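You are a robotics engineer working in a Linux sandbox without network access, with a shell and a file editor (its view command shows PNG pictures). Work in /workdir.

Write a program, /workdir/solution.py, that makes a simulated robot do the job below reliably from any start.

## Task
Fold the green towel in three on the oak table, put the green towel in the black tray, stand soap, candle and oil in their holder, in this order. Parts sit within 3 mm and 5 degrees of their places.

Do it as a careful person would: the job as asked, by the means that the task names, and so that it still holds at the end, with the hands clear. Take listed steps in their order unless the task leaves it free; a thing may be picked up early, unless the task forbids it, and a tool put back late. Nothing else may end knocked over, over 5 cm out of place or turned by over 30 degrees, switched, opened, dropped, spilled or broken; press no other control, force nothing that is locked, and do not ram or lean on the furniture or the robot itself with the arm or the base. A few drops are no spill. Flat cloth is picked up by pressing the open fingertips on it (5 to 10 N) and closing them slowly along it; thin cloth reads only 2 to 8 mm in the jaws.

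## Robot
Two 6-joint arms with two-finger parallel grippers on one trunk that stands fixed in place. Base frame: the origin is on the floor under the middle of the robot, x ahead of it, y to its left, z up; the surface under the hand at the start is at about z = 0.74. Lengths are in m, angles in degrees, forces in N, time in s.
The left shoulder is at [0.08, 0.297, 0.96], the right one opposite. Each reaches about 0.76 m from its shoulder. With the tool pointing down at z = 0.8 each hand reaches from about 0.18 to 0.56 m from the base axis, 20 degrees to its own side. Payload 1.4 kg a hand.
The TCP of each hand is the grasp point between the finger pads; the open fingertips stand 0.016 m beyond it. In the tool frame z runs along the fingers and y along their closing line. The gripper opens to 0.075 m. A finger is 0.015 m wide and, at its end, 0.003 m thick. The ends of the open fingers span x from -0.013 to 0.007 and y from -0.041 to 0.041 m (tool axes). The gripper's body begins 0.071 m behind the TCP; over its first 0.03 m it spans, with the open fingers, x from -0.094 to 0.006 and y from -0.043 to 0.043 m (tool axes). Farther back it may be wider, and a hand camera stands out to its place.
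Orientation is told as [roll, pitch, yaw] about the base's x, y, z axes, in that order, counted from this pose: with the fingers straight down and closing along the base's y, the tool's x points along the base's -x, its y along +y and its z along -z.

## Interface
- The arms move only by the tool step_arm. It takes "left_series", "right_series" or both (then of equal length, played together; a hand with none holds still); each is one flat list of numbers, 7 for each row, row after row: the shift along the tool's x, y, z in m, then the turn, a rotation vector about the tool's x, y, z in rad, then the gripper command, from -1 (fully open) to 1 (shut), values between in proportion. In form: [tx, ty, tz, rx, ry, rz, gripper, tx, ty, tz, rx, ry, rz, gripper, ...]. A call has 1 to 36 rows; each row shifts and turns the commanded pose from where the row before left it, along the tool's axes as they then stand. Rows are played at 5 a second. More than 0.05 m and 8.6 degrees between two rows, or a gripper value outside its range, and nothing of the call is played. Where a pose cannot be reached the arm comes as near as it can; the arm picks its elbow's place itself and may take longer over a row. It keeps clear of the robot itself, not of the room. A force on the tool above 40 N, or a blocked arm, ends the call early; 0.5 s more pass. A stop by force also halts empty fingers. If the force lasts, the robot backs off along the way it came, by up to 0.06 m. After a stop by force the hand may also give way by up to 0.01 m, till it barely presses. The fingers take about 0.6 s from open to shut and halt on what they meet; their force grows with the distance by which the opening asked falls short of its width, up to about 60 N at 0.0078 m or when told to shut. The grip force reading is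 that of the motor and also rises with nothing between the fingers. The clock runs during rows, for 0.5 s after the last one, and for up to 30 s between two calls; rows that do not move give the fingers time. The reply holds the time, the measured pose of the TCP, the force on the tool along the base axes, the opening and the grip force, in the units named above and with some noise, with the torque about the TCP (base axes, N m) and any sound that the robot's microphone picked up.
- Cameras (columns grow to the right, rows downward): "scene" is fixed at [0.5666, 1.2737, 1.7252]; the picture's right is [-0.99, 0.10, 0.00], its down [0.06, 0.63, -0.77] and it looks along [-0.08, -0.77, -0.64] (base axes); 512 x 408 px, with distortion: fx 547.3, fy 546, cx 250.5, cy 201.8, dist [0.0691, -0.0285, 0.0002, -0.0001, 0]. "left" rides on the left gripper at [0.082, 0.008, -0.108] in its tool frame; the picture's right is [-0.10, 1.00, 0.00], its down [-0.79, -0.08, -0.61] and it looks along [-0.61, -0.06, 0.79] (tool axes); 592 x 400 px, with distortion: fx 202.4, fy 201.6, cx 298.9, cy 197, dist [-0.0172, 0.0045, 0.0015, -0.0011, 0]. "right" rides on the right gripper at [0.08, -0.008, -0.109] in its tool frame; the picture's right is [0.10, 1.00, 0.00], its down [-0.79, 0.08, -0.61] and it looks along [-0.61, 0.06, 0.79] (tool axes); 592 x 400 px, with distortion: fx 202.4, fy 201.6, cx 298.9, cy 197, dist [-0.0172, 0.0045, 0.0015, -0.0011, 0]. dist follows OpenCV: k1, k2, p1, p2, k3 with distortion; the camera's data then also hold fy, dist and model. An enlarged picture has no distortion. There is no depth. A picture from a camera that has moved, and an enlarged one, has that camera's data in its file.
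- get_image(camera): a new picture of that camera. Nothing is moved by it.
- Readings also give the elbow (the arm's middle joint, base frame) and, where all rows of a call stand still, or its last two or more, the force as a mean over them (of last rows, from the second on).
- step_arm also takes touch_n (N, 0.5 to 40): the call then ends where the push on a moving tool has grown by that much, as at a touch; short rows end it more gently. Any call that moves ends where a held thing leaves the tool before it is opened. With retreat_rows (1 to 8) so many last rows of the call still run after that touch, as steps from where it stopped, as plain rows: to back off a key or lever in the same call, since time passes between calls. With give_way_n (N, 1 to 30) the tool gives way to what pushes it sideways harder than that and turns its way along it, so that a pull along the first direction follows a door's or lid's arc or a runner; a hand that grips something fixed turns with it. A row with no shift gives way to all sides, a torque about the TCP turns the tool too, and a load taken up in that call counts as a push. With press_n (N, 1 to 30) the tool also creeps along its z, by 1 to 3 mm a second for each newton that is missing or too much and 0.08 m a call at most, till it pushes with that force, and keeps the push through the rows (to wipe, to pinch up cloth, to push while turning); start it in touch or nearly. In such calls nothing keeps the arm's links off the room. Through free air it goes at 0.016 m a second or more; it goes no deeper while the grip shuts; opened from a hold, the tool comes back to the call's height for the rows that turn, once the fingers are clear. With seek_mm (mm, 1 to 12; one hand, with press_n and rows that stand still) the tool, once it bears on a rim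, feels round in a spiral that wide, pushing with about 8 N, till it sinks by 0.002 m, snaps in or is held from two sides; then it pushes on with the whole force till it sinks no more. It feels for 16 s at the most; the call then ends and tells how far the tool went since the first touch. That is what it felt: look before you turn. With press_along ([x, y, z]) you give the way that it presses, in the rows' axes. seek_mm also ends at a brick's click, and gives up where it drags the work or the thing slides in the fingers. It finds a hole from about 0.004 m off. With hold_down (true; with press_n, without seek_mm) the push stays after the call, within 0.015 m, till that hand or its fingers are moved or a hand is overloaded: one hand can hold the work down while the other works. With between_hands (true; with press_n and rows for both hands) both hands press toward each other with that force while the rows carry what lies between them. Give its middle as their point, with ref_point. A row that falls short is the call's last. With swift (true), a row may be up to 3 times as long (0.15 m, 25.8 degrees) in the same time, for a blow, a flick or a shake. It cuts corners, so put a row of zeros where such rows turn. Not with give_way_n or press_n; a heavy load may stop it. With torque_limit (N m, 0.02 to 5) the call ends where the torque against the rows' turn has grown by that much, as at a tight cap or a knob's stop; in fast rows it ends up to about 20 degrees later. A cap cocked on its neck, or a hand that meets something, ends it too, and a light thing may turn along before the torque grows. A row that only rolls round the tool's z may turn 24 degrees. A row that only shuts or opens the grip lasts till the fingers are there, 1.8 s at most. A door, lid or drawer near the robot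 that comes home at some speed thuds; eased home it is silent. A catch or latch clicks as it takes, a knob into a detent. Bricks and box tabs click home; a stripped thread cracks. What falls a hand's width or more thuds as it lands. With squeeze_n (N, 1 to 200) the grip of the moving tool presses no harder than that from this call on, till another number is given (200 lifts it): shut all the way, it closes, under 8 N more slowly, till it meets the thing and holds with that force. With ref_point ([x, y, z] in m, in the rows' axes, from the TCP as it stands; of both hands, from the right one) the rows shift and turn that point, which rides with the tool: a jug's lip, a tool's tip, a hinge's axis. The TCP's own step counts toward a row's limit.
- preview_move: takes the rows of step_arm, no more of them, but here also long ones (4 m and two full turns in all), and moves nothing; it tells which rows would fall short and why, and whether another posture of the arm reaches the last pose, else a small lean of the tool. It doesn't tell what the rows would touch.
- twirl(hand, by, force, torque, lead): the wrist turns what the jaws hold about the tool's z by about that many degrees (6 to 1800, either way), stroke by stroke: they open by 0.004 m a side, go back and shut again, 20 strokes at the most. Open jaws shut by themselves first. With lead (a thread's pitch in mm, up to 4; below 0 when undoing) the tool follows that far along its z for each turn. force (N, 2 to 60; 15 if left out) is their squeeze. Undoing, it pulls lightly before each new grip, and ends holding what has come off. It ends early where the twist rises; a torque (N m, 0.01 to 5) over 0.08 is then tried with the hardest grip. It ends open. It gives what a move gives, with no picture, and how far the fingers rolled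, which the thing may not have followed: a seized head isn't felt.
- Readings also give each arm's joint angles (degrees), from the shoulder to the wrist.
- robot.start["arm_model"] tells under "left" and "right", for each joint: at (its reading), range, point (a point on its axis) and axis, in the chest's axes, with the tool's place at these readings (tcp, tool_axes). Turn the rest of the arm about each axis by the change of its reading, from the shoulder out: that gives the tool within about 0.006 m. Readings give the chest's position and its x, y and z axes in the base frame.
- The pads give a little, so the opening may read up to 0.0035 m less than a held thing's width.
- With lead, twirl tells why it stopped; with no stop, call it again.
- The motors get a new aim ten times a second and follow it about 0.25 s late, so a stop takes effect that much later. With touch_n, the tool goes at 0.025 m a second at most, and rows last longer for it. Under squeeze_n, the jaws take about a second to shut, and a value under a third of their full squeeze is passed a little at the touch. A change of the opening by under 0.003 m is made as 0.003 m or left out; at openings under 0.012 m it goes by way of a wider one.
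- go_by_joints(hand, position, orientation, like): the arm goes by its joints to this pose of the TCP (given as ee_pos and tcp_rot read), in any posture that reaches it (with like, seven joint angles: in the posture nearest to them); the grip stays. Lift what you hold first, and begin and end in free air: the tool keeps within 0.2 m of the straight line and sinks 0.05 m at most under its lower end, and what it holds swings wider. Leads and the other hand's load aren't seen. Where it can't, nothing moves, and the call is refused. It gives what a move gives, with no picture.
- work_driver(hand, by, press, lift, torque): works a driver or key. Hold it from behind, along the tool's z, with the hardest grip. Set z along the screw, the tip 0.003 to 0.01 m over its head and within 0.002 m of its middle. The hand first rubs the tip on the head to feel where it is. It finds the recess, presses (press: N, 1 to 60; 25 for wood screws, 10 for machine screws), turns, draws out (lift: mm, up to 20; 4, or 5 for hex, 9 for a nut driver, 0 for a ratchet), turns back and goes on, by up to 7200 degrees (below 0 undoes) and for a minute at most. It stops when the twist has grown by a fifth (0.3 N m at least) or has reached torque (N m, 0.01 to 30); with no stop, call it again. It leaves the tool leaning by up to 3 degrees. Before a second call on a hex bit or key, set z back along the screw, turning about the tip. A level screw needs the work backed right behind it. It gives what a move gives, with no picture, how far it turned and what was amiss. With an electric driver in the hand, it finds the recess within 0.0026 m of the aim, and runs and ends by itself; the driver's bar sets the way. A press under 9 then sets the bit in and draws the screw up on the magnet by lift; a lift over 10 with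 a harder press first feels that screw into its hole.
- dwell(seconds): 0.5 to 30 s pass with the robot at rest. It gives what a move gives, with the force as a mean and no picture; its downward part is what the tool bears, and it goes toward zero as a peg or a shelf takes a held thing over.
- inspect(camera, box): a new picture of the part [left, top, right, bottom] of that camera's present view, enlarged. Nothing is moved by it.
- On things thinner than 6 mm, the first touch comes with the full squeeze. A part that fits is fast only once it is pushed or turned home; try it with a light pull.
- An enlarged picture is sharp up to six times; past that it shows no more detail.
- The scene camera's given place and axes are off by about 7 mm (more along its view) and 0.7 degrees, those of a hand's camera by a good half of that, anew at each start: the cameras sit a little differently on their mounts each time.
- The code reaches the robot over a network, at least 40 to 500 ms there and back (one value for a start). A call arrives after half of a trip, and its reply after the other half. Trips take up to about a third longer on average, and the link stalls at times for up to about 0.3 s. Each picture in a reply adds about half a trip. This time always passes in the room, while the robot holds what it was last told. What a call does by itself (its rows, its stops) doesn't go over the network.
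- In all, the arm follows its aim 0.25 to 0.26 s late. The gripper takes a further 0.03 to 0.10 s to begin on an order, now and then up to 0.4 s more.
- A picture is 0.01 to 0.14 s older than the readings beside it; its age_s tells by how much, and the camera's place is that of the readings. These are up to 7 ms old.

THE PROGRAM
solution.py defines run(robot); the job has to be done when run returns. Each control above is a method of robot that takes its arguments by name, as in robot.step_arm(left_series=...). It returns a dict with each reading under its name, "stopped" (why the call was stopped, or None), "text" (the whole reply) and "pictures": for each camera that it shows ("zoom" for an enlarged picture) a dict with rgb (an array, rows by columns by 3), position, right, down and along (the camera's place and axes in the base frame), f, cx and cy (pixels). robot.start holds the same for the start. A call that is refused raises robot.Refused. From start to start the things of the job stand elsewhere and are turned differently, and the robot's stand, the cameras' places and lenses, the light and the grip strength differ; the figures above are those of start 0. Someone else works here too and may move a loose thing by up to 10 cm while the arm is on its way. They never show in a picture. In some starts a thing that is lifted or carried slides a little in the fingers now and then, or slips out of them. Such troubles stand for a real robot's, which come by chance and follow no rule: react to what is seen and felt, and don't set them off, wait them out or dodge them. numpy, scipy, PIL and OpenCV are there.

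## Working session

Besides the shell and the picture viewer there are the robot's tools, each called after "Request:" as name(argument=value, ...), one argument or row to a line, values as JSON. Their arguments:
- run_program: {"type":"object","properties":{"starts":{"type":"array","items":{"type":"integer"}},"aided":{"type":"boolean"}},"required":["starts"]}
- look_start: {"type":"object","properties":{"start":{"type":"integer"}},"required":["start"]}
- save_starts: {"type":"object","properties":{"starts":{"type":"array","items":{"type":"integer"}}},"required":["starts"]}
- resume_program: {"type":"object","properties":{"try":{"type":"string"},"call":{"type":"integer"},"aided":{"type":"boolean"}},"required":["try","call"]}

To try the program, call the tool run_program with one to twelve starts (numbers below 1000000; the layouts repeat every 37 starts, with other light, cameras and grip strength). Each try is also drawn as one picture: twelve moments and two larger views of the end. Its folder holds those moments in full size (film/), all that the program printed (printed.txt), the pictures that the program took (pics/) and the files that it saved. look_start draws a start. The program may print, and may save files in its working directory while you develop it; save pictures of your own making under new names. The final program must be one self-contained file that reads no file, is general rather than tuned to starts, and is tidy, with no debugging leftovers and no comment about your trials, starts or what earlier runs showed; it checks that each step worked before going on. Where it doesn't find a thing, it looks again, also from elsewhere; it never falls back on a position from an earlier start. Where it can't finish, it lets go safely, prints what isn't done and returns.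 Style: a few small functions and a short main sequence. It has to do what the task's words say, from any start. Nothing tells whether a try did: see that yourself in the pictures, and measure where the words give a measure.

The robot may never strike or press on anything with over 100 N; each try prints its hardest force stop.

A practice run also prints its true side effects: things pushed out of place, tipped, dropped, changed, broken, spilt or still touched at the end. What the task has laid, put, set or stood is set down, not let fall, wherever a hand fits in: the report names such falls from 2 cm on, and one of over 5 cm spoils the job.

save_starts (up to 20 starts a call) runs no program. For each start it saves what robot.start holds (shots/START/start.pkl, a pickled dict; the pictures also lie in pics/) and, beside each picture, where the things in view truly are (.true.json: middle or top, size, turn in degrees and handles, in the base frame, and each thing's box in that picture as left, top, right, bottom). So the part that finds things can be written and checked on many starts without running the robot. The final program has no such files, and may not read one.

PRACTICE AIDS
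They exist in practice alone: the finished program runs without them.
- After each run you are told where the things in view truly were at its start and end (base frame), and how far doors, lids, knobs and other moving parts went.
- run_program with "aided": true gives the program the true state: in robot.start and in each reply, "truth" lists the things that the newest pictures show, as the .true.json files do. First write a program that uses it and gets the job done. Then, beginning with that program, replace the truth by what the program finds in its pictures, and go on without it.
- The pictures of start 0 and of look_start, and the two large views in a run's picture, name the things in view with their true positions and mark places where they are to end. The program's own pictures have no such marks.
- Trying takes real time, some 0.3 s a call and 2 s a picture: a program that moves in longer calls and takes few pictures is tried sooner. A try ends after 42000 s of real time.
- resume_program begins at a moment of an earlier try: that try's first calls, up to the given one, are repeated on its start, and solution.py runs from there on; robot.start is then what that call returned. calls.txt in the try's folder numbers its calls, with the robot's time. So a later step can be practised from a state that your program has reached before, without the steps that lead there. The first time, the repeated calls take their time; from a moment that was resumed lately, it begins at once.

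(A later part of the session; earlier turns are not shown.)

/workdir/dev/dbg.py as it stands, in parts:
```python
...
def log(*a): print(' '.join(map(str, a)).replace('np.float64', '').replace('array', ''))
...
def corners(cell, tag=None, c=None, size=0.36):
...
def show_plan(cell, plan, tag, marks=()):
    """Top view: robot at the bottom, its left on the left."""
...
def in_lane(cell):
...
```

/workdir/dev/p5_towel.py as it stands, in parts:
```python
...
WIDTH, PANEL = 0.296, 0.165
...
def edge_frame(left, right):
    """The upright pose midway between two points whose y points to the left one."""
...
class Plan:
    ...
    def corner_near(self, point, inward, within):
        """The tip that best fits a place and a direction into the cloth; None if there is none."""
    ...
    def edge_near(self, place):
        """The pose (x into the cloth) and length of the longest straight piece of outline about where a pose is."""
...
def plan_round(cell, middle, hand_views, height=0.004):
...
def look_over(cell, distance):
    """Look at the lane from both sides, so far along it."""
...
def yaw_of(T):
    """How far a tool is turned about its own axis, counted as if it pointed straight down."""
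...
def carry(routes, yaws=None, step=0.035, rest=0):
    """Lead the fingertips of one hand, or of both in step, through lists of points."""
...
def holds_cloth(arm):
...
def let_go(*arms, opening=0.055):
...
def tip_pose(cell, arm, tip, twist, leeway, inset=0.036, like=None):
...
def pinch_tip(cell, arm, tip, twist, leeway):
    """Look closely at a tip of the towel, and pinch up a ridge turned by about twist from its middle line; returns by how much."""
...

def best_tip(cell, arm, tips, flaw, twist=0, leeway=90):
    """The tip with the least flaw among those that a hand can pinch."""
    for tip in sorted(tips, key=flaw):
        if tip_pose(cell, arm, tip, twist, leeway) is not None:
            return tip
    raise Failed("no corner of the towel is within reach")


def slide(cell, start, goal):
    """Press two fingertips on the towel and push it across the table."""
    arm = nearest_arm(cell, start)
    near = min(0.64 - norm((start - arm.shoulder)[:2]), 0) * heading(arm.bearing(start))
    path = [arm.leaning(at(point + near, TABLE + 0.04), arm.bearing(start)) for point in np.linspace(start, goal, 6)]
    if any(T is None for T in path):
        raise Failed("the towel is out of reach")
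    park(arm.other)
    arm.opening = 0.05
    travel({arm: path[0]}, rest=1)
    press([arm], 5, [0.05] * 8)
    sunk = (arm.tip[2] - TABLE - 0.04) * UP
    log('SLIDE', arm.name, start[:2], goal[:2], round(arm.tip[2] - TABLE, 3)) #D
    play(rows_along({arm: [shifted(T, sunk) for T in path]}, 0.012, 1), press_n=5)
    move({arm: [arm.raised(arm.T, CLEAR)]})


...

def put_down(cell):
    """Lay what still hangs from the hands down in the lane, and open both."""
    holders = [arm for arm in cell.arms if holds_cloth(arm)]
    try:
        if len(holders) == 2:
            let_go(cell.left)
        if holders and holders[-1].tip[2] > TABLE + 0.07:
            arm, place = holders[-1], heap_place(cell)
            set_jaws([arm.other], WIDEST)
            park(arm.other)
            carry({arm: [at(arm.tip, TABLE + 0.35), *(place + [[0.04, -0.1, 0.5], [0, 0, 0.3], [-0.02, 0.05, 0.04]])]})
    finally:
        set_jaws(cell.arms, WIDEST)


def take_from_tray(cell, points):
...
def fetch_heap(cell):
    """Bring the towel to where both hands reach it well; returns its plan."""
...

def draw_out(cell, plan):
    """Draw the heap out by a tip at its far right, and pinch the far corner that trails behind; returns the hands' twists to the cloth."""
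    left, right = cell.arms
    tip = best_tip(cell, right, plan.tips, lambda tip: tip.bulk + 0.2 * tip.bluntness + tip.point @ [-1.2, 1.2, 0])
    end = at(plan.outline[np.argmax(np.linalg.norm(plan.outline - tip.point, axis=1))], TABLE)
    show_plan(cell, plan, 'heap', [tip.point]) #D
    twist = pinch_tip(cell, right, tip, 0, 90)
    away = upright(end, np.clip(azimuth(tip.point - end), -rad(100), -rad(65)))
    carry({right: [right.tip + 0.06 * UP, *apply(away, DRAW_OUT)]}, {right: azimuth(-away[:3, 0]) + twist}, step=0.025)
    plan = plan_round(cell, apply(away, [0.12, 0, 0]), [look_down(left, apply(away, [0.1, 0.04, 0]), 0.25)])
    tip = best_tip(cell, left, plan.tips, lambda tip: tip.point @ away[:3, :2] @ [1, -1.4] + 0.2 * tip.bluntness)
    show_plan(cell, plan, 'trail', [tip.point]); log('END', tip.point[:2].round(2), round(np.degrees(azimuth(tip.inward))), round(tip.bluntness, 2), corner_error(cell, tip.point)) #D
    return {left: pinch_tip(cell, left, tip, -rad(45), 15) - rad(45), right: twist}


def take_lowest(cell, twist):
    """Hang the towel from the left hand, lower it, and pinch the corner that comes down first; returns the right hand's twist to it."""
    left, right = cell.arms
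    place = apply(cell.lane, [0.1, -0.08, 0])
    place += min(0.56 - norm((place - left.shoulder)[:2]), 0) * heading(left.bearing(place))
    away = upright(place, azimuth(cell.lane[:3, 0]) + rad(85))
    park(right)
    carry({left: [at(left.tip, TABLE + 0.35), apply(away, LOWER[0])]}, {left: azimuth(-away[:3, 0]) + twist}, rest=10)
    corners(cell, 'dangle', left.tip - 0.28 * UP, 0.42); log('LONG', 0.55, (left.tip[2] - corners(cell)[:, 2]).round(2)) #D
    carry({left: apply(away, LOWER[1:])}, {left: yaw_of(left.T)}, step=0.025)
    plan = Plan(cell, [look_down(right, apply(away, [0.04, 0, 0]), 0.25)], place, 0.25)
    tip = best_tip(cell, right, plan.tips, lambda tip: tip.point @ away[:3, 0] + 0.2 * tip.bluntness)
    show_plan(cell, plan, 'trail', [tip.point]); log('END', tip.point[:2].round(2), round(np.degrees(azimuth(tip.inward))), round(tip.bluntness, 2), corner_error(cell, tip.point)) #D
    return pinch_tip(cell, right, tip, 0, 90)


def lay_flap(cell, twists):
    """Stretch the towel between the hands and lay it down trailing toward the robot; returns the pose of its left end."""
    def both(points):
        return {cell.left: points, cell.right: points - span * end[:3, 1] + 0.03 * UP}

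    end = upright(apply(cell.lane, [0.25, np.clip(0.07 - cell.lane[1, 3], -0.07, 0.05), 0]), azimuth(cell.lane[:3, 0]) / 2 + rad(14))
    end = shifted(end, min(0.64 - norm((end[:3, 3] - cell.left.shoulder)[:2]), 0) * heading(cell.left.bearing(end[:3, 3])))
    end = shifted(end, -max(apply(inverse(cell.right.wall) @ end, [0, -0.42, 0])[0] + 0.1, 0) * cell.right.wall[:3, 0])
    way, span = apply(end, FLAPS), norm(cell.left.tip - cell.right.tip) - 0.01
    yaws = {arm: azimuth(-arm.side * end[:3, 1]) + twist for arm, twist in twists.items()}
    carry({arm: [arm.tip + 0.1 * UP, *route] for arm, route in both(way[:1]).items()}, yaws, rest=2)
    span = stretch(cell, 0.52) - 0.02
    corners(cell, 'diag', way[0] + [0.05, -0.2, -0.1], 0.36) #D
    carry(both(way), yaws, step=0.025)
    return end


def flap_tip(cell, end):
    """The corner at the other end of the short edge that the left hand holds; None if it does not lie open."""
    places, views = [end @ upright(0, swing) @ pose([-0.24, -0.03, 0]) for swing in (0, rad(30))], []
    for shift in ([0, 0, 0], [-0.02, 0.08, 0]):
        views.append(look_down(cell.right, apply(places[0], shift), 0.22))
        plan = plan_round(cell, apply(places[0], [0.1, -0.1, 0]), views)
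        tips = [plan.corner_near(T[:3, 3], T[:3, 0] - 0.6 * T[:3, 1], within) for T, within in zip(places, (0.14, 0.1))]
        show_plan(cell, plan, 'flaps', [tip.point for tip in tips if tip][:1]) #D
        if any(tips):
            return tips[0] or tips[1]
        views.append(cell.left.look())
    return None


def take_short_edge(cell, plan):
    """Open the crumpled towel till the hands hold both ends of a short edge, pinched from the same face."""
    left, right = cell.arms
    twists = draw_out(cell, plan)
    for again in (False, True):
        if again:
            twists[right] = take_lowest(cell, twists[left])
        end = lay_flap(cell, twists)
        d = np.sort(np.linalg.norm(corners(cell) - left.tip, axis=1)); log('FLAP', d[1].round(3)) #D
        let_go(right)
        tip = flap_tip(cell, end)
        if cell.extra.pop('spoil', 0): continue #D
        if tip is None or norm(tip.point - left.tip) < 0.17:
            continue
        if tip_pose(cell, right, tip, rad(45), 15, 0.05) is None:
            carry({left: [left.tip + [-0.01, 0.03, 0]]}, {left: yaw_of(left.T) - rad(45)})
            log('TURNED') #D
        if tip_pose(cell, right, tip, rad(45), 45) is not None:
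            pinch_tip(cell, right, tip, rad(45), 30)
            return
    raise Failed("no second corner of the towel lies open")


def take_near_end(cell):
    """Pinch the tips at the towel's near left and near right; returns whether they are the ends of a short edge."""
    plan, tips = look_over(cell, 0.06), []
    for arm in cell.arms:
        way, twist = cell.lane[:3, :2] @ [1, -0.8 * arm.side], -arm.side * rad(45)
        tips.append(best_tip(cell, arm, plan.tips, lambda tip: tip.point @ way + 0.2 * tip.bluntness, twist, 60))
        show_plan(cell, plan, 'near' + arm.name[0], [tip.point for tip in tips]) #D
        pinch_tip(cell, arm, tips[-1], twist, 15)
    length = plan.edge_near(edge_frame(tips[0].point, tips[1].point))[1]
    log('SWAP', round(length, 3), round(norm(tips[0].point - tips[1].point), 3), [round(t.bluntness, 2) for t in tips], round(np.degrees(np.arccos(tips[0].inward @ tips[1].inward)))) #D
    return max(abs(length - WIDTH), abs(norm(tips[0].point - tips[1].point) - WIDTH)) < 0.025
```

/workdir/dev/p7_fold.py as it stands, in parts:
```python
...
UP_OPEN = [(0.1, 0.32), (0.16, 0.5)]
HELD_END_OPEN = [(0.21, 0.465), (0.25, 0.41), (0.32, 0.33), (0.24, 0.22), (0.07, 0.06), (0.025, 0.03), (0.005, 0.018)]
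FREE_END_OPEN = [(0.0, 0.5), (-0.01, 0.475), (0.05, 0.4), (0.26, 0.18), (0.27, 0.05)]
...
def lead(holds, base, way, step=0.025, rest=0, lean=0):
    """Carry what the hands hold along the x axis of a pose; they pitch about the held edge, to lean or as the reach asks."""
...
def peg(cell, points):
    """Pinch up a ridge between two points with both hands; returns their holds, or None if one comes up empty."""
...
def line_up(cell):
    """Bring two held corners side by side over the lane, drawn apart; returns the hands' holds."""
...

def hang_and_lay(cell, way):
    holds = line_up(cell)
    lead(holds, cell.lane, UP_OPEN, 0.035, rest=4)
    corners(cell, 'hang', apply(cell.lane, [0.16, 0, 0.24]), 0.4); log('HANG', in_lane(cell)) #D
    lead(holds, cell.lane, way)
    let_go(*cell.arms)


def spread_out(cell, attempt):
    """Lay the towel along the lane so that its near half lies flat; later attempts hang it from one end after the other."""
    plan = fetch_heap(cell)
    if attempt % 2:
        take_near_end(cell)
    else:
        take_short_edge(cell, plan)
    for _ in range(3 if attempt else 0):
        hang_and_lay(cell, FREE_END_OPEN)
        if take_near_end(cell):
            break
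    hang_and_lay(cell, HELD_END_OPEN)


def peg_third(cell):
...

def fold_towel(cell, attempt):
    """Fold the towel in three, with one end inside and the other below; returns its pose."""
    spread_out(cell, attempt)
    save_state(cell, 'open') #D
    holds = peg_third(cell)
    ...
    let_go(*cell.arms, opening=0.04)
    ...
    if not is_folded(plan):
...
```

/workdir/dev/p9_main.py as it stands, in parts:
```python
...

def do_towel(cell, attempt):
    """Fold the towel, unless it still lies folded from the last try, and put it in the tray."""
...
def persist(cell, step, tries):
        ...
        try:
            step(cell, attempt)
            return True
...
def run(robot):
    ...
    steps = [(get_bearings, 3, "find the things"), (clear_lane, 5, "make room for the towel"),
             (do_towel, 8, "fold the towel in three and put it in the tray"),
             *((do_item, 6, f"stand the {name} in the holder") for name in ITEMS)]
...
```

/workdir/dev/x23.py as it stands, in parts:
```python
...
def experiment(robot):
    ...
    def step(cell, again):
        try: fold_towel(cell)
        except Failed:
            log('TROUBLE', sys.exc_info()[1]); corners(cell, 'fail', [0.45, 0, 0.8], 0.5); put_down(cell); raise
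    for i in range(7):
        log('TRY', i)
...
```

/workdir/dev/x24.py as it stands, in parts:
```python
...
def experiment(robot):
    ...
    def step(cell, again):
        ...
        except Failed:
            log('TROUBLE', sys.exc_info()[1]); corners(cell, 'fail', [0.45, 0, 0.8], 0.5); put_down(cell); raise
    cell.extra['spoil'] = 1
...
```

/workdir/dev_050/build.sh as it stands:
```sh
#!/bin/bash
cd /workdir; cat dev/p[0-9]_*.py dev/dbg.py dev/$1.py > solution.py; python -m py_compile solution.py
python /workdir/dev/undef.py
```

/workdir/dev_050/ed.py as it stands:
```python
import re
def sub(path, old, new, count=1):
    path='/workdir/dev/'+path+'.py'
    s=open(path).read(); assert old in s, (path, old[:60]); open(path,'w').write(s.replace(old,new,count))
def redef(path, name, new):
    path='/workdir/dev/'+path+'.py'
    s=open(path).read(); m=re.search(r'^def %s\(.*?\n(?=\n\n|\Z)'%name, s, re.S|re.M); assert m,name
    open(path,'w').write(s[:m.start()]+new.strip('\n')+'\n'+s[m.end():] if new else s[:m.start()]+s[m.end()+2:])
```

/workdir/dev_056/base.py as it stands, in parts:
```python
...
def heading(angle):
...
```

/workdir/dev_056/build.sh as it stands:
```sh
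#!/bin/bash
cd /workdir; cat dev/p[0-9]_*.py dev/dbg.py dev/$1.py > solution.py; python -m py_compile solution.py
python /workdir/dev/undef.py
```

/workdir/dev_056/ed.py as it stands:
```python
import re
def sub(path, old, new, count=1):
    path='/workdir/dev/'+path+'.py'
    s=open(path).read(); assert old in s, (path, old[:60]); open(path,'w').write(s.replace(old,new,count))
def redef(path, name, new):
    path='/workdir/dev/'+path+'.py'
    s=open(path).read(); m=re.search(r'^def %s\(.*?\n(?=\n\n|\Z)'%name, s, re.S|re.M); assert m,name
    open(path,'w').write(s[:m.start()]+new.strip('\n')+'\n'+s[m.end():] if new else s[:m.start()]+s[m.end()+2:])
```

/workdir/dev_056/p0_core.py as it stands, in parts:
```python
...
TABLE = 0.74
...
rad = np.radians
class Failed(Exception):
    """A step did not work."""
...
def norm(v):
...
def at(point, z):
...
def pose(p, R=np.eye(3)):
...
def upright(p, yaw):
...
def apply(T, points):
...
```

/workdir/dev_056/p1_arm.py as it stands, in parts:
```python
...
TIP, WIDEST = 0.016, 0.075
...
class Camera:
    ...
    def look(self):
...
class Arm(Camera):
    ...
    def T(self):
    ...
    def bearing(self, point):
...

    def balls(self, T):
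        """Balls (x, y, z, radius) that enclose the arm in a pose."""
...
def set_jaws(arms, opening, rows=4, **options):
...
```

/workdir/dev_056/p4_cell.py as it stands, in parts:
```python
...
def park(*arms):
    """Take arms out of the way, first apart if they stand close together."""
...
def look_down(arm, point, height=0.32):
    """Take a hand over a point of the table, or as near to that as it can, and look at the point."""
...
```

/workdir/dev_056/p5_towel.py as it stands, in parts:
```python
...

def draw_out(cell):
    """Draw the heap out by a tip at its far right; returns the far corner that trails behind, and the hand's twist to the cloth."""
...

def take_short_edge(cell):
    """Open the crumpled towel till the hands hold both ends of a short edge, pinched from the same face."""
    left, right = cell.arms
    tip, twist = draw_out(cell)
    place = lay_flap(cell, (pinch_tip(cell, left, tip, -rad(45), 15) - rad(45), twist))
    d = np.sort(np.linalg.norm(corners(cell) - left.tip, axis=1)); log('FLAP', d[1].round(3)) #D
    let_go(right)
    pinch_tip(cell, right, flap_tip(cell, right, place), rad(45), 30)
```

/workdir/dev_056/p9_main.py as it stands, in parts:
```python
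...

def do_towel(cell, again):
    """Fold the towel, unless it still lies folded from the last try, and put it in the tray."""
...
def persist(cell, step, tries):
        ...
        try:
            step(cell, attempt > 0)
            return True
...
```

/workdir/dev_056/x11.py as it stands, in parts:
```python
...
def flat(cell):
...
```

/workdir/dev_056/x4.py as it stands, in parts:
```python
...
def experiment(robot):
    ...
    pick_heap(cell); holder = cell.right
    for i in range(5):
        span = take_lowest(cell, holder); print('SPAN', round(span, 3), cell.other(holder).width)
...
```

```bash
cd /workdir/dev; python - <<'EOF'
from ed import *
sub('p1_arm','''    def balls(self, T):''','''    def nearer(self, point, reach):
        """The shift toward the shoulder that brings a point within some reach."""
        return min(reach - norm((point - self.shoulder)[:2]), 0) * heading(self.bearing(point))

    def balls(self, T):''')
sub('p5_towel','''    near = min(0.64 - norm((start - arm.shoulder)[:2]), 0) * heading(arm.bearing(start))
''','''    near = arm.nearer(start, 0.64)
''')
sub('p5_towel','min(0.56 - norm((place - left.shoulder)[:2]), 0) * heading(left.bearing(place))','left.nearer(place, 0.56)')
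sub('p5_towel','min(0.64 - norm((end[:3, 3] - cell.left.shoulder)[:2]), 0) * heading(cell.left.bearing(end[:3, 3]))','cell.left.nearer(end[:3, 3], 0.64)')
sub('p5_towel','look_down(right, apply(away, [0.04, 0, 0]), 0.25)','look_down(right, apply(away, [-0.05, 0, 0]), 0.25)')
redef('p5_towel','put_down','''
def put_down(cell):
    """Lay what still hangs from the hands down across the lane, and open both."""
    holders = [arm for arm in cell.arms if holds_cloth(arm)]
    try:
        if len(holders) == 2:
            let_go(cell.left)
        if holders and holders[-1].tip[2] > TABLE + 0.07:
            arm = holders[-1]
            set_jaws([arm.other], WIDEST)
            park(arm.other)
            carry({arm: [at(arm.tip, TABLE + 0.35), *(point + arm.nearer(point, 0.58) for point in apply(cell.lane, ACROSS))]})
    finally:
        set_jaws(cell.arms, WIDEST)
''')
sub('p5_towel','LOWER = ','ACROSS = [[0.22, -0.1, 0.52], [0.21, -0.09, 0.46], [0.02, 0.1, 0.04]]\nLOWER = ')
redef('p5_towel','take_near_end','')
redef('p5_towel','flap_tip','''
def flap_tip(cell, end):
    """The corner at the other end of the short edge that the left hand holds."""
    places, views = [end @ upright(0, swing) @ pose([-0.24, -0.03, 0]) for swing in (0, rad(30))], []
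    for shift in ([0, 0, 0], [-0.02, 0.08, 0]):
        views.append(look_down(cell.right, apply(places[0], shift), 0.22))
        plan = plan_round(cell, apply(places[0], [0.1, -0.1, 0]), views)
        tips = [plan.corner_near(T[:3, 3], T[:3, 0] - 0.6 * T[:3, 1], within) for T, within in zip(places, (0.14, 0.1))]
        tips = [tip for tip in tips if tip and norm(tip.point - cell.left.tip) > 0.17]
        show_plan(cell, plan, 'flaps', [tip.point for tip in tips][:1]) #D
        if cell.extra.pop('spoil', 0): break #D
        if tips:
            return tips[0]
        views.append(cell.left.look())
    raise Failed("no second corner of the towel lies open")


def pinch_flap(cell, end):
    left, right = cell.arms
    let_go(right)
    tip = flap_tip(cell, end)
    if tip_pose(cell, right, tip, rad(45), 15, 0.05) is None:
        carry({left: [left.tip + [-0.01, 0.03, 0]]}, {left: yaw_of(left.T) - rad(45)})
        log('TURNED') #D
    pinch_tip(cell, right, tip, rad(45), 30)
''')
redef('p5_towel','take_short_edge','''
def take_short_edge(cell):
    """Open the crumpled towel till the hands hold both ends of a short edge; the left one keeps its corner meanwhile."""
    twists = draw_out(cell)
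    for attempt in range(3):
        try:
            if attempt:
                let_go(cell.right)
                twists[cell.right] = take_lowest(cell, twists[cell.left])
            return pinch_flap(cell, lay_flap(cell, twists))
        except Failed:
            log('AGAIN'); log('WHY', sys.exc_info()[1]) #D
            if attempt == 2 or not holds_cloth(cell.left):
                raise
''')
sub('p5_towel','def draw_out(cell, plan):','def draw_out(cell):')
sub('p5_towel','''    left, right = cell.arms
    tip = best_tip(cell, right, plan.tips''','''    (left, right), plan = cell.arms, fetch_heap(cell)
    tip = best_tip(cell, right, plan.tips''')
sub('p5_towel','def best_tip(cell, arm, tips, flaw, twist=0, leeway=90):','def best_tip(cell, arm, tips, flaw):')
sub('p5_towel','tip_pose(cell, arm, tip, twist, leeway) is','tip_pose(cell, arm, tip, 0, 90) is')
redef('p7_fold','hang_and_lay','''
def hang_and_lay(cell, way):
    holds = line_up(cell)
    lead(holds, cell.lane, UP_OPEN, 0.035, rest=4)
    corners(cell, 'hang', apply(cell.lane, [0.16, 0, 0.24]), 0.4); log('HANG', in_lane(cell)) #D
    lead(holds, cell.lane, way)
    let_go(*cell.arms)


def change_ends(cell):
    """Lay the towel down with its free end toward the robot, and take it by that; returns whether that end lay all open."""
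    hang_and_lay(cell, FREE_END_OPEN)
    plan = look_over(cell, 0.06)
    tips = [plan.corner_near(apply(cell.lane, [0, arm.side * WIDTH / 2, 0]), cell.lane[:3, :2] @ [1, -arm.side], 0.19) for arm in cell.arms]
    span = norm(tips[0].point - tips[1].point) if all(tips) else 0
    show_plan(cell, plan, 'near', [tip.point for tip in tips if tip]) #D
    if not (0.16 < span < WIDTH + 0.03 and peg(cell, [tip.point + 0.038 * tip.inward for tip in tips])):
        raise Failed("the towel's free end does not lie open")
    length = plan.edge_near(edge_frame(tips[0].point, tips[1].point))[1]
    log('SWAP', round(length, 3), round(span, 3), [round(t.bluntness, 2) for t in tips], round(np.degrees(np.arccos(tips[0].inward @ tips[1].inward)))) #D
    return min(length, span) > WIDTH - 0.025
''')
redef('p7_fold','spread_out','''
def spread_out(cell, again):
    """Hang the towel from a short edge, after a failure from its ends in turn, and lay it along the lane with its near half flat."""
    take_short_edge(cell)
    for _ in range(3 if again else 0):
        if change_ends(cell):
            break
    hang_and_lay(cell, HELD_END_OPEN)
''')
sub('p7_fold','def fold_towel(cell, attempt):','def fold_towel(cell, again):')
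sub('p7_fold','    spread_out(cell, attempt)','    spread_out(cell, again)')
sub('p9_main','def do_towel(cell, attempt)','def do_towel(cell, again)')
sub('p9_main','fold_towel(cell, attempt)','fold_towel(cell, again)')
sub('p9_main','step(cell, attempt)','step(cell, attempt > 0)')
sub('p9_main','(do_towel, 8,','(do_towel, 12,')
s=open('x23.py').read().replace('try: fold_towel(cell)','try: fold_towel(cell, i > 0)').replace('for i in range(7)',"for i in range(5)").replace('i < 6','i < 4')
open('x24.py','w').write(s)
EOF
./build.sh x24
```

```text
(no output)
```

Request:
run_program(
  starts=[60,62,63,64,65,66,67,68,69,70,71,72],
  aided=true,
)

```text
start 60: the program ran to its end; ended at 1292 s after 594 calls; force stops 0; side effects: none; picture: runs/060_start60/film.png
truly, at the start (base frame, m): green towel middle [0.461, -0.379, 0.766], its own corners [[0.346, -0.325, 0.747], [0.449, -0.325, 0.743], [0.585, -0.444, 0.744], [0.461, -0.332, 0.743]], 21% lying open; oak table top [0.485, -0.33, 0.74], turned 90.0 degrees; guest tray top [0.418, -0.668, 0.745], turned -106.0 degrees; stone holder middle [0.507, -0.05, 0.755], turned -3.0 degrees; guest soap middle [0.317, 0.039, 0.77], turned 68.0 degrees; votive candle middle [0.264, -0.177, 0.767], turned 121.0 degrees; bath oil middle [0.334, -0.046, 0.782], turned 57.0 degrees; black tray middle [0.418, -0.668, 0.751], turned -106.0 degrees
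truly, at the end (base frame, m): green towel middle [0.373, -0.224, 0.762], its own corners [[0.521, -0.314, 0.77], [0.457, -0.373, 0.746], [0.331, -0.294, 0.743], [0.346, -0.259, 0.749]], 25% lying open; oak table top [0.485, -0.33, 0.74], turned 90.0 degrees; guest tray top [0.418, -0.668, 0.745], turned -106.0 degrees; stone holder middle [0.507, -0.05, 0.755], turned -3.0 degrees; guest soap middle [0.4, 0.079, 0.77], turned 146.0 degrees; votive candle middle [0.282, 0.079, 0.767], turned 135.0 degrees; bath oil middle [0.431, 0.167, 0.782], turned 115.0 degrees; black pebble middle [0.31, 0.531, 0.748], turned -93.0 degrees; grey pebble middle [0.311, 0.674, 0.749], turned -86.0 degrees

start 62: the program ran to its end; ended at 1000 s after 555 calls; force stops 0; side effects: none; picture: runs/060_start62/film.png
truly, at the start (base frame, m): green towel middle [0.556, -0.229, 0.77], its own corners [[0.508, -0.111, 0.745], [0.586, -0.183, 0.743], [0.615, -0.359, 0.743], [0.601, -0.186, 0.743]], 18% lying open; oak table top [0.585, -0.23, 0.74], turned 90.0 degrees; guest tray top [0.46, -0.55, 0.745], turned -106.0 degrees; stone holder middle [0.65, 0.079, 0.755], turned -125.0 degrees; guest soap middle [0.316, 0.167, 0.77], turned -110.0 degrees; votive candle middle [0.46, 0.071, 0.767], turned 149.0 degrees; bath oil middle [0.46, 0.278, 0.782], turned 73.0 degrees; black pebble middle [0.41, 0.631, 0.748], turned -93.0 degrees; red pebble middle [0.495, 0.638, 0.749], turned -95.0 degrees; grey pebble middle [0.411, 0.774, 0.749], turned -86.0 degrees; black tray middle [0.46, -0.55, 0.751], turned -106.0 degrees
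truly, at the end (base frame, m): green towel middle [0.426, -0.17, 0.749], its own corners [[0.348, -0.32, 0.743], [0.345, -0.024, 0.746], [0.466, -0.019, 0.749], [0.48, -0.313, 0.749]], 38% lying open; oak table top [0.585, -0.23, 0.74], turned 90.0 degrees; guest tray top [0.459, -0.55, 0.745], turned -106.0 degrees; stone holder middle [0.65, 0.079, 0.755], turned -125.0 degrees; guest soap middle [0.316, 0.167, 0.77], turned -110.0 degrees; votive candle middle [0.422, 0.16, 0.767], turned 62.0 degrees; bath oil middle [0.46, 0.278, 0.782], turned 73.0 degrees

start 63: the program ran to its end; ended at 1321 s after 701 calls; force stops 0; side effects: none; picture: runs/060_start63/film.png
truly, at the start (base frame, m): green towel middle [0.476, -0.023, 0.763], its own corners [[0.377, 0.067, 0.749], [0.475, 0.03, 0.744], [0.567, -0.144, 0.743], [0.505, 0.031, 0.743]], 25% lying open; oak table top [0.485, -0.03, 0.74], turned 90.0 degrees; guest tray top [0.454, -0.39, 0.745], turned -109.0 degrees; stone holder middle [0.531, 0.456, 0.755], turned 40.0 degrees; guest soap middle [0.304, 0.257, 0.77], turned 95.0 degrees; votive candle middle [0.457, 0.267, 0.767], turned 12.0 degrees; bath oil middle [0.391, 0.318, 0.782], turned 170.0 degrees
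truly, at the end (base frame, m): green towel middle [0.468, -0.036, 0.749], its own corners [[0.538, 0.111, 0.752], [0.535, -0.186, 0.752], [0.383, -0.181, 0.745], [0.392, 0.115, 0.743]], 34% lying open; oak table top [0.485, -0.03, 0.74], turned 90.0 degrees; guest tray top [0.56, -0.6, 0.745], turned -58.0 degrees; stone holder middle [0.531, 0.456, 0.755], turned 40.0 degrees; guest soap middle [0.304, 0.257, 0.77], turned 95.0 degrees; votive candle middle [0.457, 0.267, 0.767], turned 12.0 degrees; bath oil middle [0.391, 0.318, 0.782], turned 170.0 degrees

start 64: the program ran to its end; ended at 1123 s after 642 calls; force stops 0; side effects: none; picture: runs/060_start64/film.png
truly, at the start (base frame, m): green towel middle [0.538, -0.196, 0.767], its own corners [[0.48, -0.08, 0.751], [0.565, -0.143, 0.743], [0.603, -0.332, 0.743], [0.598, -0.142, 0.743]], 20% lying open; oak table top [0.535, -0.18, 0.74], turned 90.0 degrees; guest tray top [0.43, -0.54, 0.745], turned -103.0 degrees; stone holder middle [0.566, 0.143, 0.755], turned 157.0 degrees; guest soap middle [0.295, 0.076, 0.77], turned 9.0 degrees; votive candle middle [0.412, 0.205, 0.767], turned -159.0 degrees; bath oil middle [0.523, 0.269, 0.782], turned 99.0 degrees; black pebble middle [0.36, 0.681, 0.748], turned -93.0 degrees; red pebble middle [0.445, 0.688, 0.749], turned -95.0 degrees; black tray middle [0.43, -0.54, 0.751], turned -103.0 degrees; grey pebble middle [0.361, 0.824, 0.749], turned -86.0 degrees
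truly, at the end (base frame, m): green towel middle [0.434, -0.127, 0.749], its own corners [[0.347, -0.274, 0.747], [0.348, 0.023, 0.744], [0.487, 0.024, 0.75], [0.489, -0.273, 0.749]], 38% lying open; oak table top [0.535, -0.18, 0.74], turned 90.0 degrees; guest tray top [0.43, -0.54, 0.745], turned -103.0 degrees; stone holder middle [0.566, 0.143, 0.755], turned 157.0 degrees; guest soap middle [0.298, 0.173, 0.77], turned -26.0 degrees; votive candle middle [0.412, 0.205, 0.767], turned -159.0 degrees; bath oil middle [0.523, 0.269, 0.782], turned 99.0 degrees

start 65: the program ran to its end; ended at 0 s after 0 calls; force stops 0; side effects: none; picture: runs/060_start65/film.png
truly, at the start (base frame, m): green towel middle [0.514, -0.077, 0.768], its own corners [[0.439, 0.024, 0.748], [0.53, -0.015, 0.743], [0.614, -0.188, 0.743], [0.525, -0.015, 0.761]], 18% lying open; oak table top [0.535, -0.08, 0.74], turned 90.0 degrees; guest tray top [0.5, -0.436, 0.745], turned -100.0 degrees; stone holder middle [0.47, 0.228, 0.755], turned 43.0 degrees; guest soap middle [0.278, 0.403, 0.77], turned -136.0 degrees; votive candle middle [0.386, 0.372, 0.767], turned -126.0 degrees; bath oil middle [0.314, 0.278, 0.782], turned 146.0 degrees
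truly, at the end (base frame, m): green towel middle [0.514, -0.077, 0.768], its own corners [[0.439, 0.024, 0.748], [0.53, -0.015, 0.743], [0.614, -0.188, 0.743], [0.525, -0.015, 0.761]], 18% lying open; oak table top [0.535, -0.08, 0.74], turned 90.0 degrees; guest tray top [0.5, -0.436, 0.745], turned -100.0 degrees; stone holder middle [0.47, 0.228, 0.755], turned 43.0 degrees; guest soap middle [0.278, 0.403, 0.77], turned -136.0 degrees; votive candle middle [0.386, 0.372, 0.767], turned -126.0 degrees; bath oil middle [0.314, 0.278, 0.782], turned 146.0 degrees
EXC

start 66: the program ran to its end; ended at 1278 s after 665 calls; force stops 0; side effects: none; picture: runs/060_start66/film.png
truly, at the start (base frame, m): green towel middle [0.433, 0.174, 0.769], its own corners [[0.34, 0.258, 0.748], [0.43, 0.236, 0.743], [0.551, 0.085, 0.743], [0.46, 0.244, 0.743]], 18% lying open; oak table top [0.485, 0.17, 0.74], turned 90.0 degrees; guest tray top [0.375, -0.187, 0.745], turned -68.0 degrees; stone holder middle [0.33, 0.415, 0.755], turned -9.0 degrees; guest soap middle [0.407, 0.639, 0.77], turned -24.0 degrees; votive candle middle [0.483, 0.529, 0.767], turned 58.0 degrees; bath oil middle [0.52, 0.645, 0.782], turned 152.0 degrees; black tray middle [0.375, -0.187, 0.751], turned -68.0 degrees
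truly, at the end (base frame, m): green towel middle [0.436, 0.144, 0.749], its own corners [[0.364, -0.004, 0.744], [0.353, 0.294, 0.743], [0.478, 0.296, 0.751], [0.494, 0.003, 0.749]], 36% lying open; oak table top [0.485, 0.17, 0.74], turned 90.0 degrees; guest tray top [0.677, -0.064, 0.745], turned 15.0 degrees; stone holder middle [0.33, 0.416, 0.755], turned -9.0 degrees; guest soap middle [0.407, 0.639, 0.77], turned -24.0 degrees; votive candle middle [0.483, 0.529, 0.767], turned 58.0 degrees; bath oil middle [0.52, 0.645, 0.782], turned 152.0 degrees

start 67: the program ran to its end; ended at 925 s after 513 calls; force stops 0; side effects: none; picture: runs/060_start67/film.png
truly, at the start (base frame, m): green towel middle [0.492, -0.033, 0.766], its own corners [[0.388, 0.033, 0.751], [0.486, 0.029, 0.743], [0.62, -0.109, 0.743], [0.486, 0.037, 0.743]], 18% lying open; oak table top [0.535, -0.08, 0.74], turned 90.0 degrees; guest tray top [0.413, -0.448, 0.745], turned -85.0 degrees; stone holder middle [0.613, 0.168, 0.755], turned -73.0 degrees; guest soap middle [0.315, 0.2, 0.77], turned -63.0 degrees; votive candle middle [0.312, 0.361, 0.767], turned 130.0 degrees; bath oil middle [0.517, 0.342, 0.782], turned -99.0 degrees
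truly, at the end (base frame, m): green towel middle [0.605, -0.084, 0.76], its own corners [[0.581, 0.061, 0.748], [0.656, -0.09, 0.762], [0.658, -0.199, 0.747], [0.591, -0.3, 0.743]], 27% lying open; oak table top [0.535, -0.08, 0.74], turned 90.0 degrees; guest tray top [0.413, -0.448, 0.745], turned -85.0 degrees; stone holder middle [0.613, 0.168, 0.755], turned -73.0 degrees; guest soap middle [0.315, 0.2, 0.77], turned -63.0 degrees; votive candle middle [0.312, 0.361, 0.767], turned 130.0 degrees; bath oil middle [0.517, 0.342, 0.782], turned -99.0 degrees

start 68: the program ran to its end; ended at 1383 s after 705 calls; force stops 0; side effects: none; picture: runs/060_start68/film.png
truly, at the start (base frame, m): green towel middle [0.412, 0.005, 0.77], its own corners [[0.304, 0.079, 0.746], [0.402, 0.066, 0.743], [0.545, -0.078, 0.743], [0.411, 0.067, 0.743]], 18% lying open; oak table top [0.485, -0.03, 0.74], turned 90.0 degrees; guest tray top [0.471, -0.303, 0.745], turned -93.0 degrees; stone holder middle [0.513, 0.393, 0.755], turned 87.0 degrees; guest soap middle [0.358, 0.105, 0.77], turned 63.0 degrees; votive candle middle [0.489, 0.193, 0.767], turned -101.0 degrees; bath oil middle [0.393, 0.398, 0.782], turned -76.0 degrees; black tray middle [0.471, -0.303, 0.751], turned -93.0 degrees
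truly, at the end (base frame, m): green towel middle [0.431, 0.013, 0.749], its own corners [[0.352, -0.134, 0.743], [0.356, 0.163, 0.743], [0.475, 0.159, 0.749], [0.473, -0.136, 0.749]], 36% lying open; oak table top [0.485, -0.03, 0.74], turned 90.0 degrees; guest tray top [0.471, -0.303, 0.745], turned -93.0 degrees; stone holder middle [0.513, 0.393, 0.755], turned 87.0 degrees; guest soap middle [0.399, 0.467, 0.77], turned -154.0 degrees; votive candle middle [0.402, 0.29, 0.767], turned -117.0 degrees; bath oil middle [0.393, 0.398, 0.782], turned -76.0 degrees

start 69: the program ran to its end; ended at 1011 s after 558 calls; force stops 0; side effects: none; picture: runs/060_start69/film.png
truly, at the start (base frame, m): green towel middle [0.469, 0.017, 0.766], its own corners [[0.355, 0.08, 0.747], [0.461, 0.075, 0.743], [0.587, -0.07, 0.748], [0.438, 0.085, 0.745]], 20% lying open; oak table top [0.585, -0.03, 0.74], turned 90.0 degrees; guest tray top [0.523, -0.398, 0.745], turned -109.0 degrees; stone holder middle [0.737, 0.377, 0.755], turned -46.0 degrees; guest soap middle [0.538, 0.193, 0.77], turned 180.0 degrees; votive candle middle [0.341, 0.378, 0.767], turned -145.0 degrees; bath oil middle [0.35, 0.297, 0.782], turned -132.0 degrees; black tray middle [0.523, -0.398, 0.751], turned -109.0 degrees
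truly, at the end (base frame, m): green towel middle [0.473, 0.004, 0.749], its own corners [[0.392, 0.152, 0.743], [0.396, -0.147, 0.743], [0.514, -0.147, 0.748], [0.527, 0.146, 0.749]], 36% lying open; oak table top [0.585, -0.03, 0.74], turned 90.0 degrees; guest tray top [0.523, -0.398, 0.745], turned -109.0 degrees; stone holder middle [0.737, 0.377, 0.755], turned -46.0 degrees; guest soap middle [0.462, 0.264, 0.77], turned 175.0 degrees; votive candle middle [0.341, 0.378, 0.767], turned -145.0 degrees; bath oil middle [0.35, 0.297, 0.782], turned -132.0 degrees

start 70: the program ran to its end; ended at 1050 s after 585 calls; force stops 0; side effects: none; picture: runs/060_start70/film.png
truly, at the start (base frame, m): green towel middle [0.565, -0.186, 0.767], its own corners [[0.459, -0.109, 0.751], [0.573, -0.132, 0.743], [0.669, -0.288, 0.743], [0.594, -0.134, 0.743]], 19% lying open; oak table top [0.585, -0.13, 0.74], turned 90.0 degrees; guest tray top [0.491, -0.41, 0.745], turned -82.0 degrees; stone holder middle [0.681, 0.246, 0.755], turned -51.0 degrees; guest soap middle [0.467, 0.187, 0.77], turned 133.0 degrees; votive candle middle [0.325, 0.36, 0.767], turned -93.0 degrees; bath oil middle [0.468, 0.091, 0.782], turned -100.0 degrees; black tray middle [0.491, -0.41, 0.751], turned -82.0 degrees
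truly, at the end (base frame, m): green towel middle [0.476, -0.091, 0.749], its own corners [[0.547, -0.239, 0.748], [0.542, 0.057, 0.749], [0.392, 0.058, 0.743], [0.394, -0.239, 0.747]], 36% lying open; oak table top [0.585, -0.13, 0.74], turned 90.0 degrees; guest tray top [0.519, -0.557, 0.745], turned -73.0 degrees; stone holder middle [0.681, 0.246, 0.755], turned -51.0 degrees; guest soap middle [0.467, 0.187, 0.77], turned 133.0 degrees; votive candle middle [0.325, 0.36, 0.767], turned -93.0 degrees; bath oil middle [0.469, 0.316, 0.782], turned -63.0 degrees

start 71: the program ran to its end; ended at 1178 s after 714 calls; force stops 0; side effects: none; picture: runs/060_start71/film.png
truly, at the start (base frame, m): green towel middle [0.496, -0.226, 0.766], its own corners [[0.381, -0.168, 0.749], [0.489, -0.171, 0.743], [0.604, -0.307, 0.75], [0.5, -0.17, 0.749]], 21% lying open; oak table top [0.585, -0.28, 0.74], turned 90.0 degrees; guest tray top [0.549, -0.621, 0.745], turned -78.0 degrees; stone holder middle [0.512, 0.023, 0.755], turned 0.0 degrees; guest soap middle [0.346, 0.041, 0.77], turned -14.0 degrees; votive candle middle [0.409, 0.149, 0.767], turned 152.0 degrees; bath oil middle [0.396, -0.034, 0.782], turned -89.0 degrees; black pebble middle [0.41, 0.581, 0.748], turned -93.0 degrees; red pebble middle [0.495, 0.588, 0.749], turned -95.0 degrees; candle cup middle [0.58, 0.58, 0.746], turned 90.0 degrees; grey pebble middle [0.411, 0.724, 0.749], turned -86.0 degrees; candle cup middle [0.58, 0.66, 0.746], turned 90.0 degrees; white pebble middle [0.494, 0.735, 0.748], turned -84.0 degrees
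truly, at the end (base frame, m): green towel middle [0.554, -0.217, 0.754], its own corners [[0.337, -0.292, 0.747], [0.462, -0.251, 0.743], [0.565, -0.178, 0.755], [0.609, -0.333, 0.769]], 39% lying open; oak table top [0.585, -0.28, 0.74], turned 90.0 degrees; guest tray top [0.549, -0.621, 0.745], turned -78.0 degrees; stone holder middle [0.512, 0.023, 0.755], turned 0.0 degrees; guest soap middle [0.49, 0.211, 0.77], turned -11.0 degrees; votive candle middle [0.409, 0.149, 0.767], turned 152.0 degrees; bath oil middle [0.312, 0.114, 0.782], turned -167.0 degrees

start 72: the program ran to its end; ended at 1387 s after 666 calls; force stops 0; side effects: none; picture: runs/060_start72/film.png
truly, at the start (base frame, m): green towel middle [0.516, -0.133, 0.765], its own corners [[0.417, -0.059, 0.743], [0.509, -0.08, 0.743], [0.624, -0.233, 0.744], [0.524, -0.089, 0.744]], 22% lying open; oak table top [0.535, -0.08, 0.74], turned 90.0 degrees; guest tray top [0.477, -0.409, 0.745], turned -97.0 degrees; stone holder middle [0.597, 0.225, 0.755], turned 120.0 degrees; guest soap middle [0.417, 0.339, 0.77], turned 156.0 degrees; votive candle middle [0.303, 0.415, 0.767], turned -114.0 degrees; bath oil middle [0.447, 0.077, 0.782], turned -4.0 degrees
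truly, at the end (base frame, m): green towel middle [0.448, -0.066, 0.749], its own corners [[0.487, 0.094, 0.749], [0.529, -0.2, 0.749], [0.378, -0.217, 0.743], [0.367, 0.079, 0.743]], 35% lying open; oak table top [0.535, -0.08, 0.74], turned 90.0 degrees; guest tray top [0.477, -0.409, 0.745], turned -97.0 degrees; stone holder middle [0.597, 0.225, 0.755], turned 120.0 degrees; guest soap middle [0.417, 0.339, 0.77], turned 156.0 degrees; votive candle middle [0.303, 0.415, 0.767], turned -114.0 degrees; bath oil middle [0.442, 0.214, 0.782], turned 44.0 degrees
```

```bash
cd /workdir; tail -8 runs/060_start65/log.txt | cut -c1-200; python dev/t52.py 60 | sed -E "s/NO CORNER OF THE TOWEL IS WITHIN REACH \['STEP', 'FOLD/NOTIP/; s/THE TOWEL'S FREE END.*/FREEEND/; s/A HAND DID NOT[^@]*/OFF/" | cut -c1-260
```

```text
  File "numpy/random/_generator.pyx", line 5082, in numpy.random._generator.default_rng
  File "numpy/random/_pcg64.pyx", line 123, in numpy.random._pcg64.PCG64.__init__
  File "numpy/random/bit_generator.pyx", line 535, in numpy.random.bit_generator.BitGenerator.__init__
  File "numpy/random/bit_generator.pyx", line 315, in numpy.random.bit_generator.SeedSequence.__init__
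  File "numpy/random/bit_generator.pyx", line 389, in numpy.random.bit_generator.SeedSequence.get_assembled_entropy
  File "numpy/random/bit_generator.pyx", line 140, in numpy.random.bit_generator._coerce_to_uint32_array
  File "numpy/random/bit_generator.pyx", line 70, in numpy.random.bit_generator._int_to_uint32_array
ValueError: expected non-negative integer
60 
    r:c2@43 l:x l:x l:x NOPINCH@take_short_edge/draw_out
    r:c1@37 l:c3@67 S491 again L55/47 r:c1@26 S472 again L55/47 r:c1@42 r:c1@35 S511 again NOCORNER
    r:c1@39 l:c2@33 S419 again L55/51 r:c1@19 S406 again L55/51 r:c0@36 S468 again NOCORNER
    r:c1@81 l:c2@79 S322 turned r:c3@36 S204 S224 NOTOPEN
    r:c3@51 NOTIP@take_short_edge/draw_out
62 
    r:c2@35 l:c0@39 S531 r:c1@30 S213 S257 GOOD
    r:c2@37 REACH@take_short_edge/draw_out
    r:c0@35 l:c2@36 S521 r:c3@21 S211 S240 NOTOPEN
    r:c3@40 l:c1@69 S471 again L55/46 r:c3@31 S524 again L55/46 r:x r:c3@33 S512 again NOCORNER
    r:c3@40 l:c1@59 S521 r:c0@31 S259 S276 swap29/29 S226 S242 GOOD
63 
    r:c2@40 l:c1@31 S422 r:c0@39 S233 S255 GOOD
    r:c0@100 l:c3@24 S340 r:c2@33 S216 S254 swap30/30 S228 S247 GOOD
    r:c1@59 l:c3@26 S435 turned r:c0@67 S360 S354 NOTOPEN
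    r:c1@49 l:c0@16 S536 r:x r:x r:x again L55/56 r:c2@15 S529 again L55/56 r:c2@45 S527 r:c1@32 S201 S272 NOTOPEN
    r:c1@18 l:c3@30 S476 r:c2@37 S225 S262 swap14/30 S228 S244 swap18/29 S230 S252 swap29/30 S230 S246 GOOD
64 
    r:c2@27 l:c1@31 S436 r:c0@33 S240 S262 GOOD
    r:c0@128 NOTIP@take_short_edge/draw_out
    r:c1@25 l:c2@14 S431 again L55/53 r:c0@33 S412 again L55/53 r:c1@34 S428 again NOCORNER
    r:x r:c0@34 l:c2@37 S527 r:c3@31 S227 S272 swap29/29 S231 S248 GOOD
    r:x r:c3@17 l:c1@47 S489 r:c0@29 S245 S282 swap29/30 S230 S246 GOOD
65 EXC
66 
    r:c2@18 l:c1@37 S439 r:c0@41 S201 S217 NOTFLAT
    r:c0@34 l:c2@88 S489 turned r:c3@25 S234 S268 NOTOPEN
    r:c3@43 l:c1@27 S495 r:c0@28 S218 S266 swap29/29 S226 S242 GOOD
    r:c1@79 l:c3@19 S495 r:c2@40 S210 S234 NOTOPEN
    r:c2@28 l:c1@48 S359 again L55/47 r:c3@46 S414 turned r:c0@63 S227 S217 swap15/27 S201 S261 swap17/21 S199 S208 swap32/32 S244 S268 GOOD
67 
    r:c2@30 l:c1@31 S435 r:c0@34 S239 S266 GOOD
    r:c3@41 NOTIP@take_short_edge/draw_out
    r:c0@37 l:c2@14 S533 r:c3@31 S228 S253 swap29/29 S231 S251 GOOD
    r:c0@16 l:c2@59 S289 r:c2@18 S223 S268 NOTOPEN
    r:c2@15 l:c1@107 S254 r:c3@40 S244 S281 NOTOPEN
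68 
    r:c2@36 l:c1@33 S421 r:c0@33 S235 S257 GOOD
    r:c3@39 OFF@park/travel
    r:c3@33 l:c1@85 again L55/40 r:x r:c3@43 S431 r:c0@30 S239 S269 NOTOPEN
    r:c0@67 l:c2@29 S486 r:c3@12 S214 S252 swap26/26 S205 S211 swap21/28 S222 S237 swap27/27 S214 S231 NOTFOLDED
    r:c0@19 r:c0@14 l:c2@40 S313 r:c3@31 S209 S252 swap29/29 S225 S241 GOOD
69 
    r:c2@49 l:c1@27 S415 r:c0@34 S241 S258 GOOD
    r:c3@49 l:c1@49 S287 r:c1@29 S246 S270 NOTOPEN
    r:c1@15 l:c2@17 S453 r:c3@1 S212 S248 swap29/29 S220 S235 GOOD
    r:c0@26 l:x l:x l:x NOPINCH@take_short_edge/draw_out
    r:c1@9 l:c3@34 S484 r:c2@26 S243 S276 swap15/18 S215 S235 swap29/28 S233 S250 GOOD
70 
    r:c2@13 l:c1@30 S429 r:c0@37 S243 S265 GOOD
    r:c0@22 l:c1@29 S321 r:c0@32 S215 S272 NOTOPEN
    r:c0@24 l:c1@146 S319 r:c3@45 S244 S279 NOTOPEN
    r:c3@61 l:c1@47 S446 r:c0@82 S262 S274 NOTOPEN
    r:c3@94 l:c2@19 S532 again L55/53 r:c0@34 S525 r:c3@34 S224 S251 swap29/29 S219 S237 GOOD
71 
    r:c2@78 l:c0@23 S427 again L55/48 r:c2@21 S509 again L55/47 r:c2@30 S529 again NOCORNER
    r:c2@18 l:c0@30 S530 r:c1@30 S214 S253 NOTOPEN
    r:c1@26 l:c3@72 S375 again L55/45 r:c1@16 S461 again L55/46 r:c1@37 r:c1@36 r:c1@42 S441 again NOCORNER
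    r:c1@23 l:c3@55 S458 again L55/44 r:c0@84 S413 again L55/44 r:c1@77 S399 again NOCORNER
    r:c1@103 l:x l:c3@36 S439 r:c3@36 S187 S195 NOTOPEN
72 
    r:c2@29 l:c1@28 S439 r:c0@34 S232 S258 GOOD
    r:c0@66 l:c3@11 S297 r:c2@34 S200 S244 swap15/28 S224 S248 swap29/29 S234 S251 NOTFOLDED
    r:c2@52 l:c0@37 S319 r:c0@58 S220 S276 NOTOPEN
    r:c2@37 l:c0@29 S534 r:c1@26 S235 S265 swap29/29 S230 S250 NOTFLAT
    r:x r:c1@87 l:c3@32 S463 r:c2@25 S228 S267 swap29/29 S230 S251 GOOD
8 11 13 44
```

```bash
cd /workdir; ls runs/060_start63/pics | head -4; python dev/rows.py 60 63,66,70 heap,trail,flaps,near,open 110 15; cp tmp/a.png tmp/b.png;  python dev/rows.py 60 63,66,70 heap,trail,flaps,near,open 110 15 15; python -c "
import cv2,numpy as np
a,b=cv2.imread('tmp/b.png'),cv2.imread('tmp/a.png'); w=max(a.shape[1],b.shape[1])
cv2.imwrite('tmp/a.png',np.vstack([np.pad(x,((0,6),(0,w-x.shape[1]),(0,0))) for x in (a,b)]))"
```

```text
000_left.json
000_left.png
000_right.json
000_right.png
(1650, 279)
(1650, 279)
```

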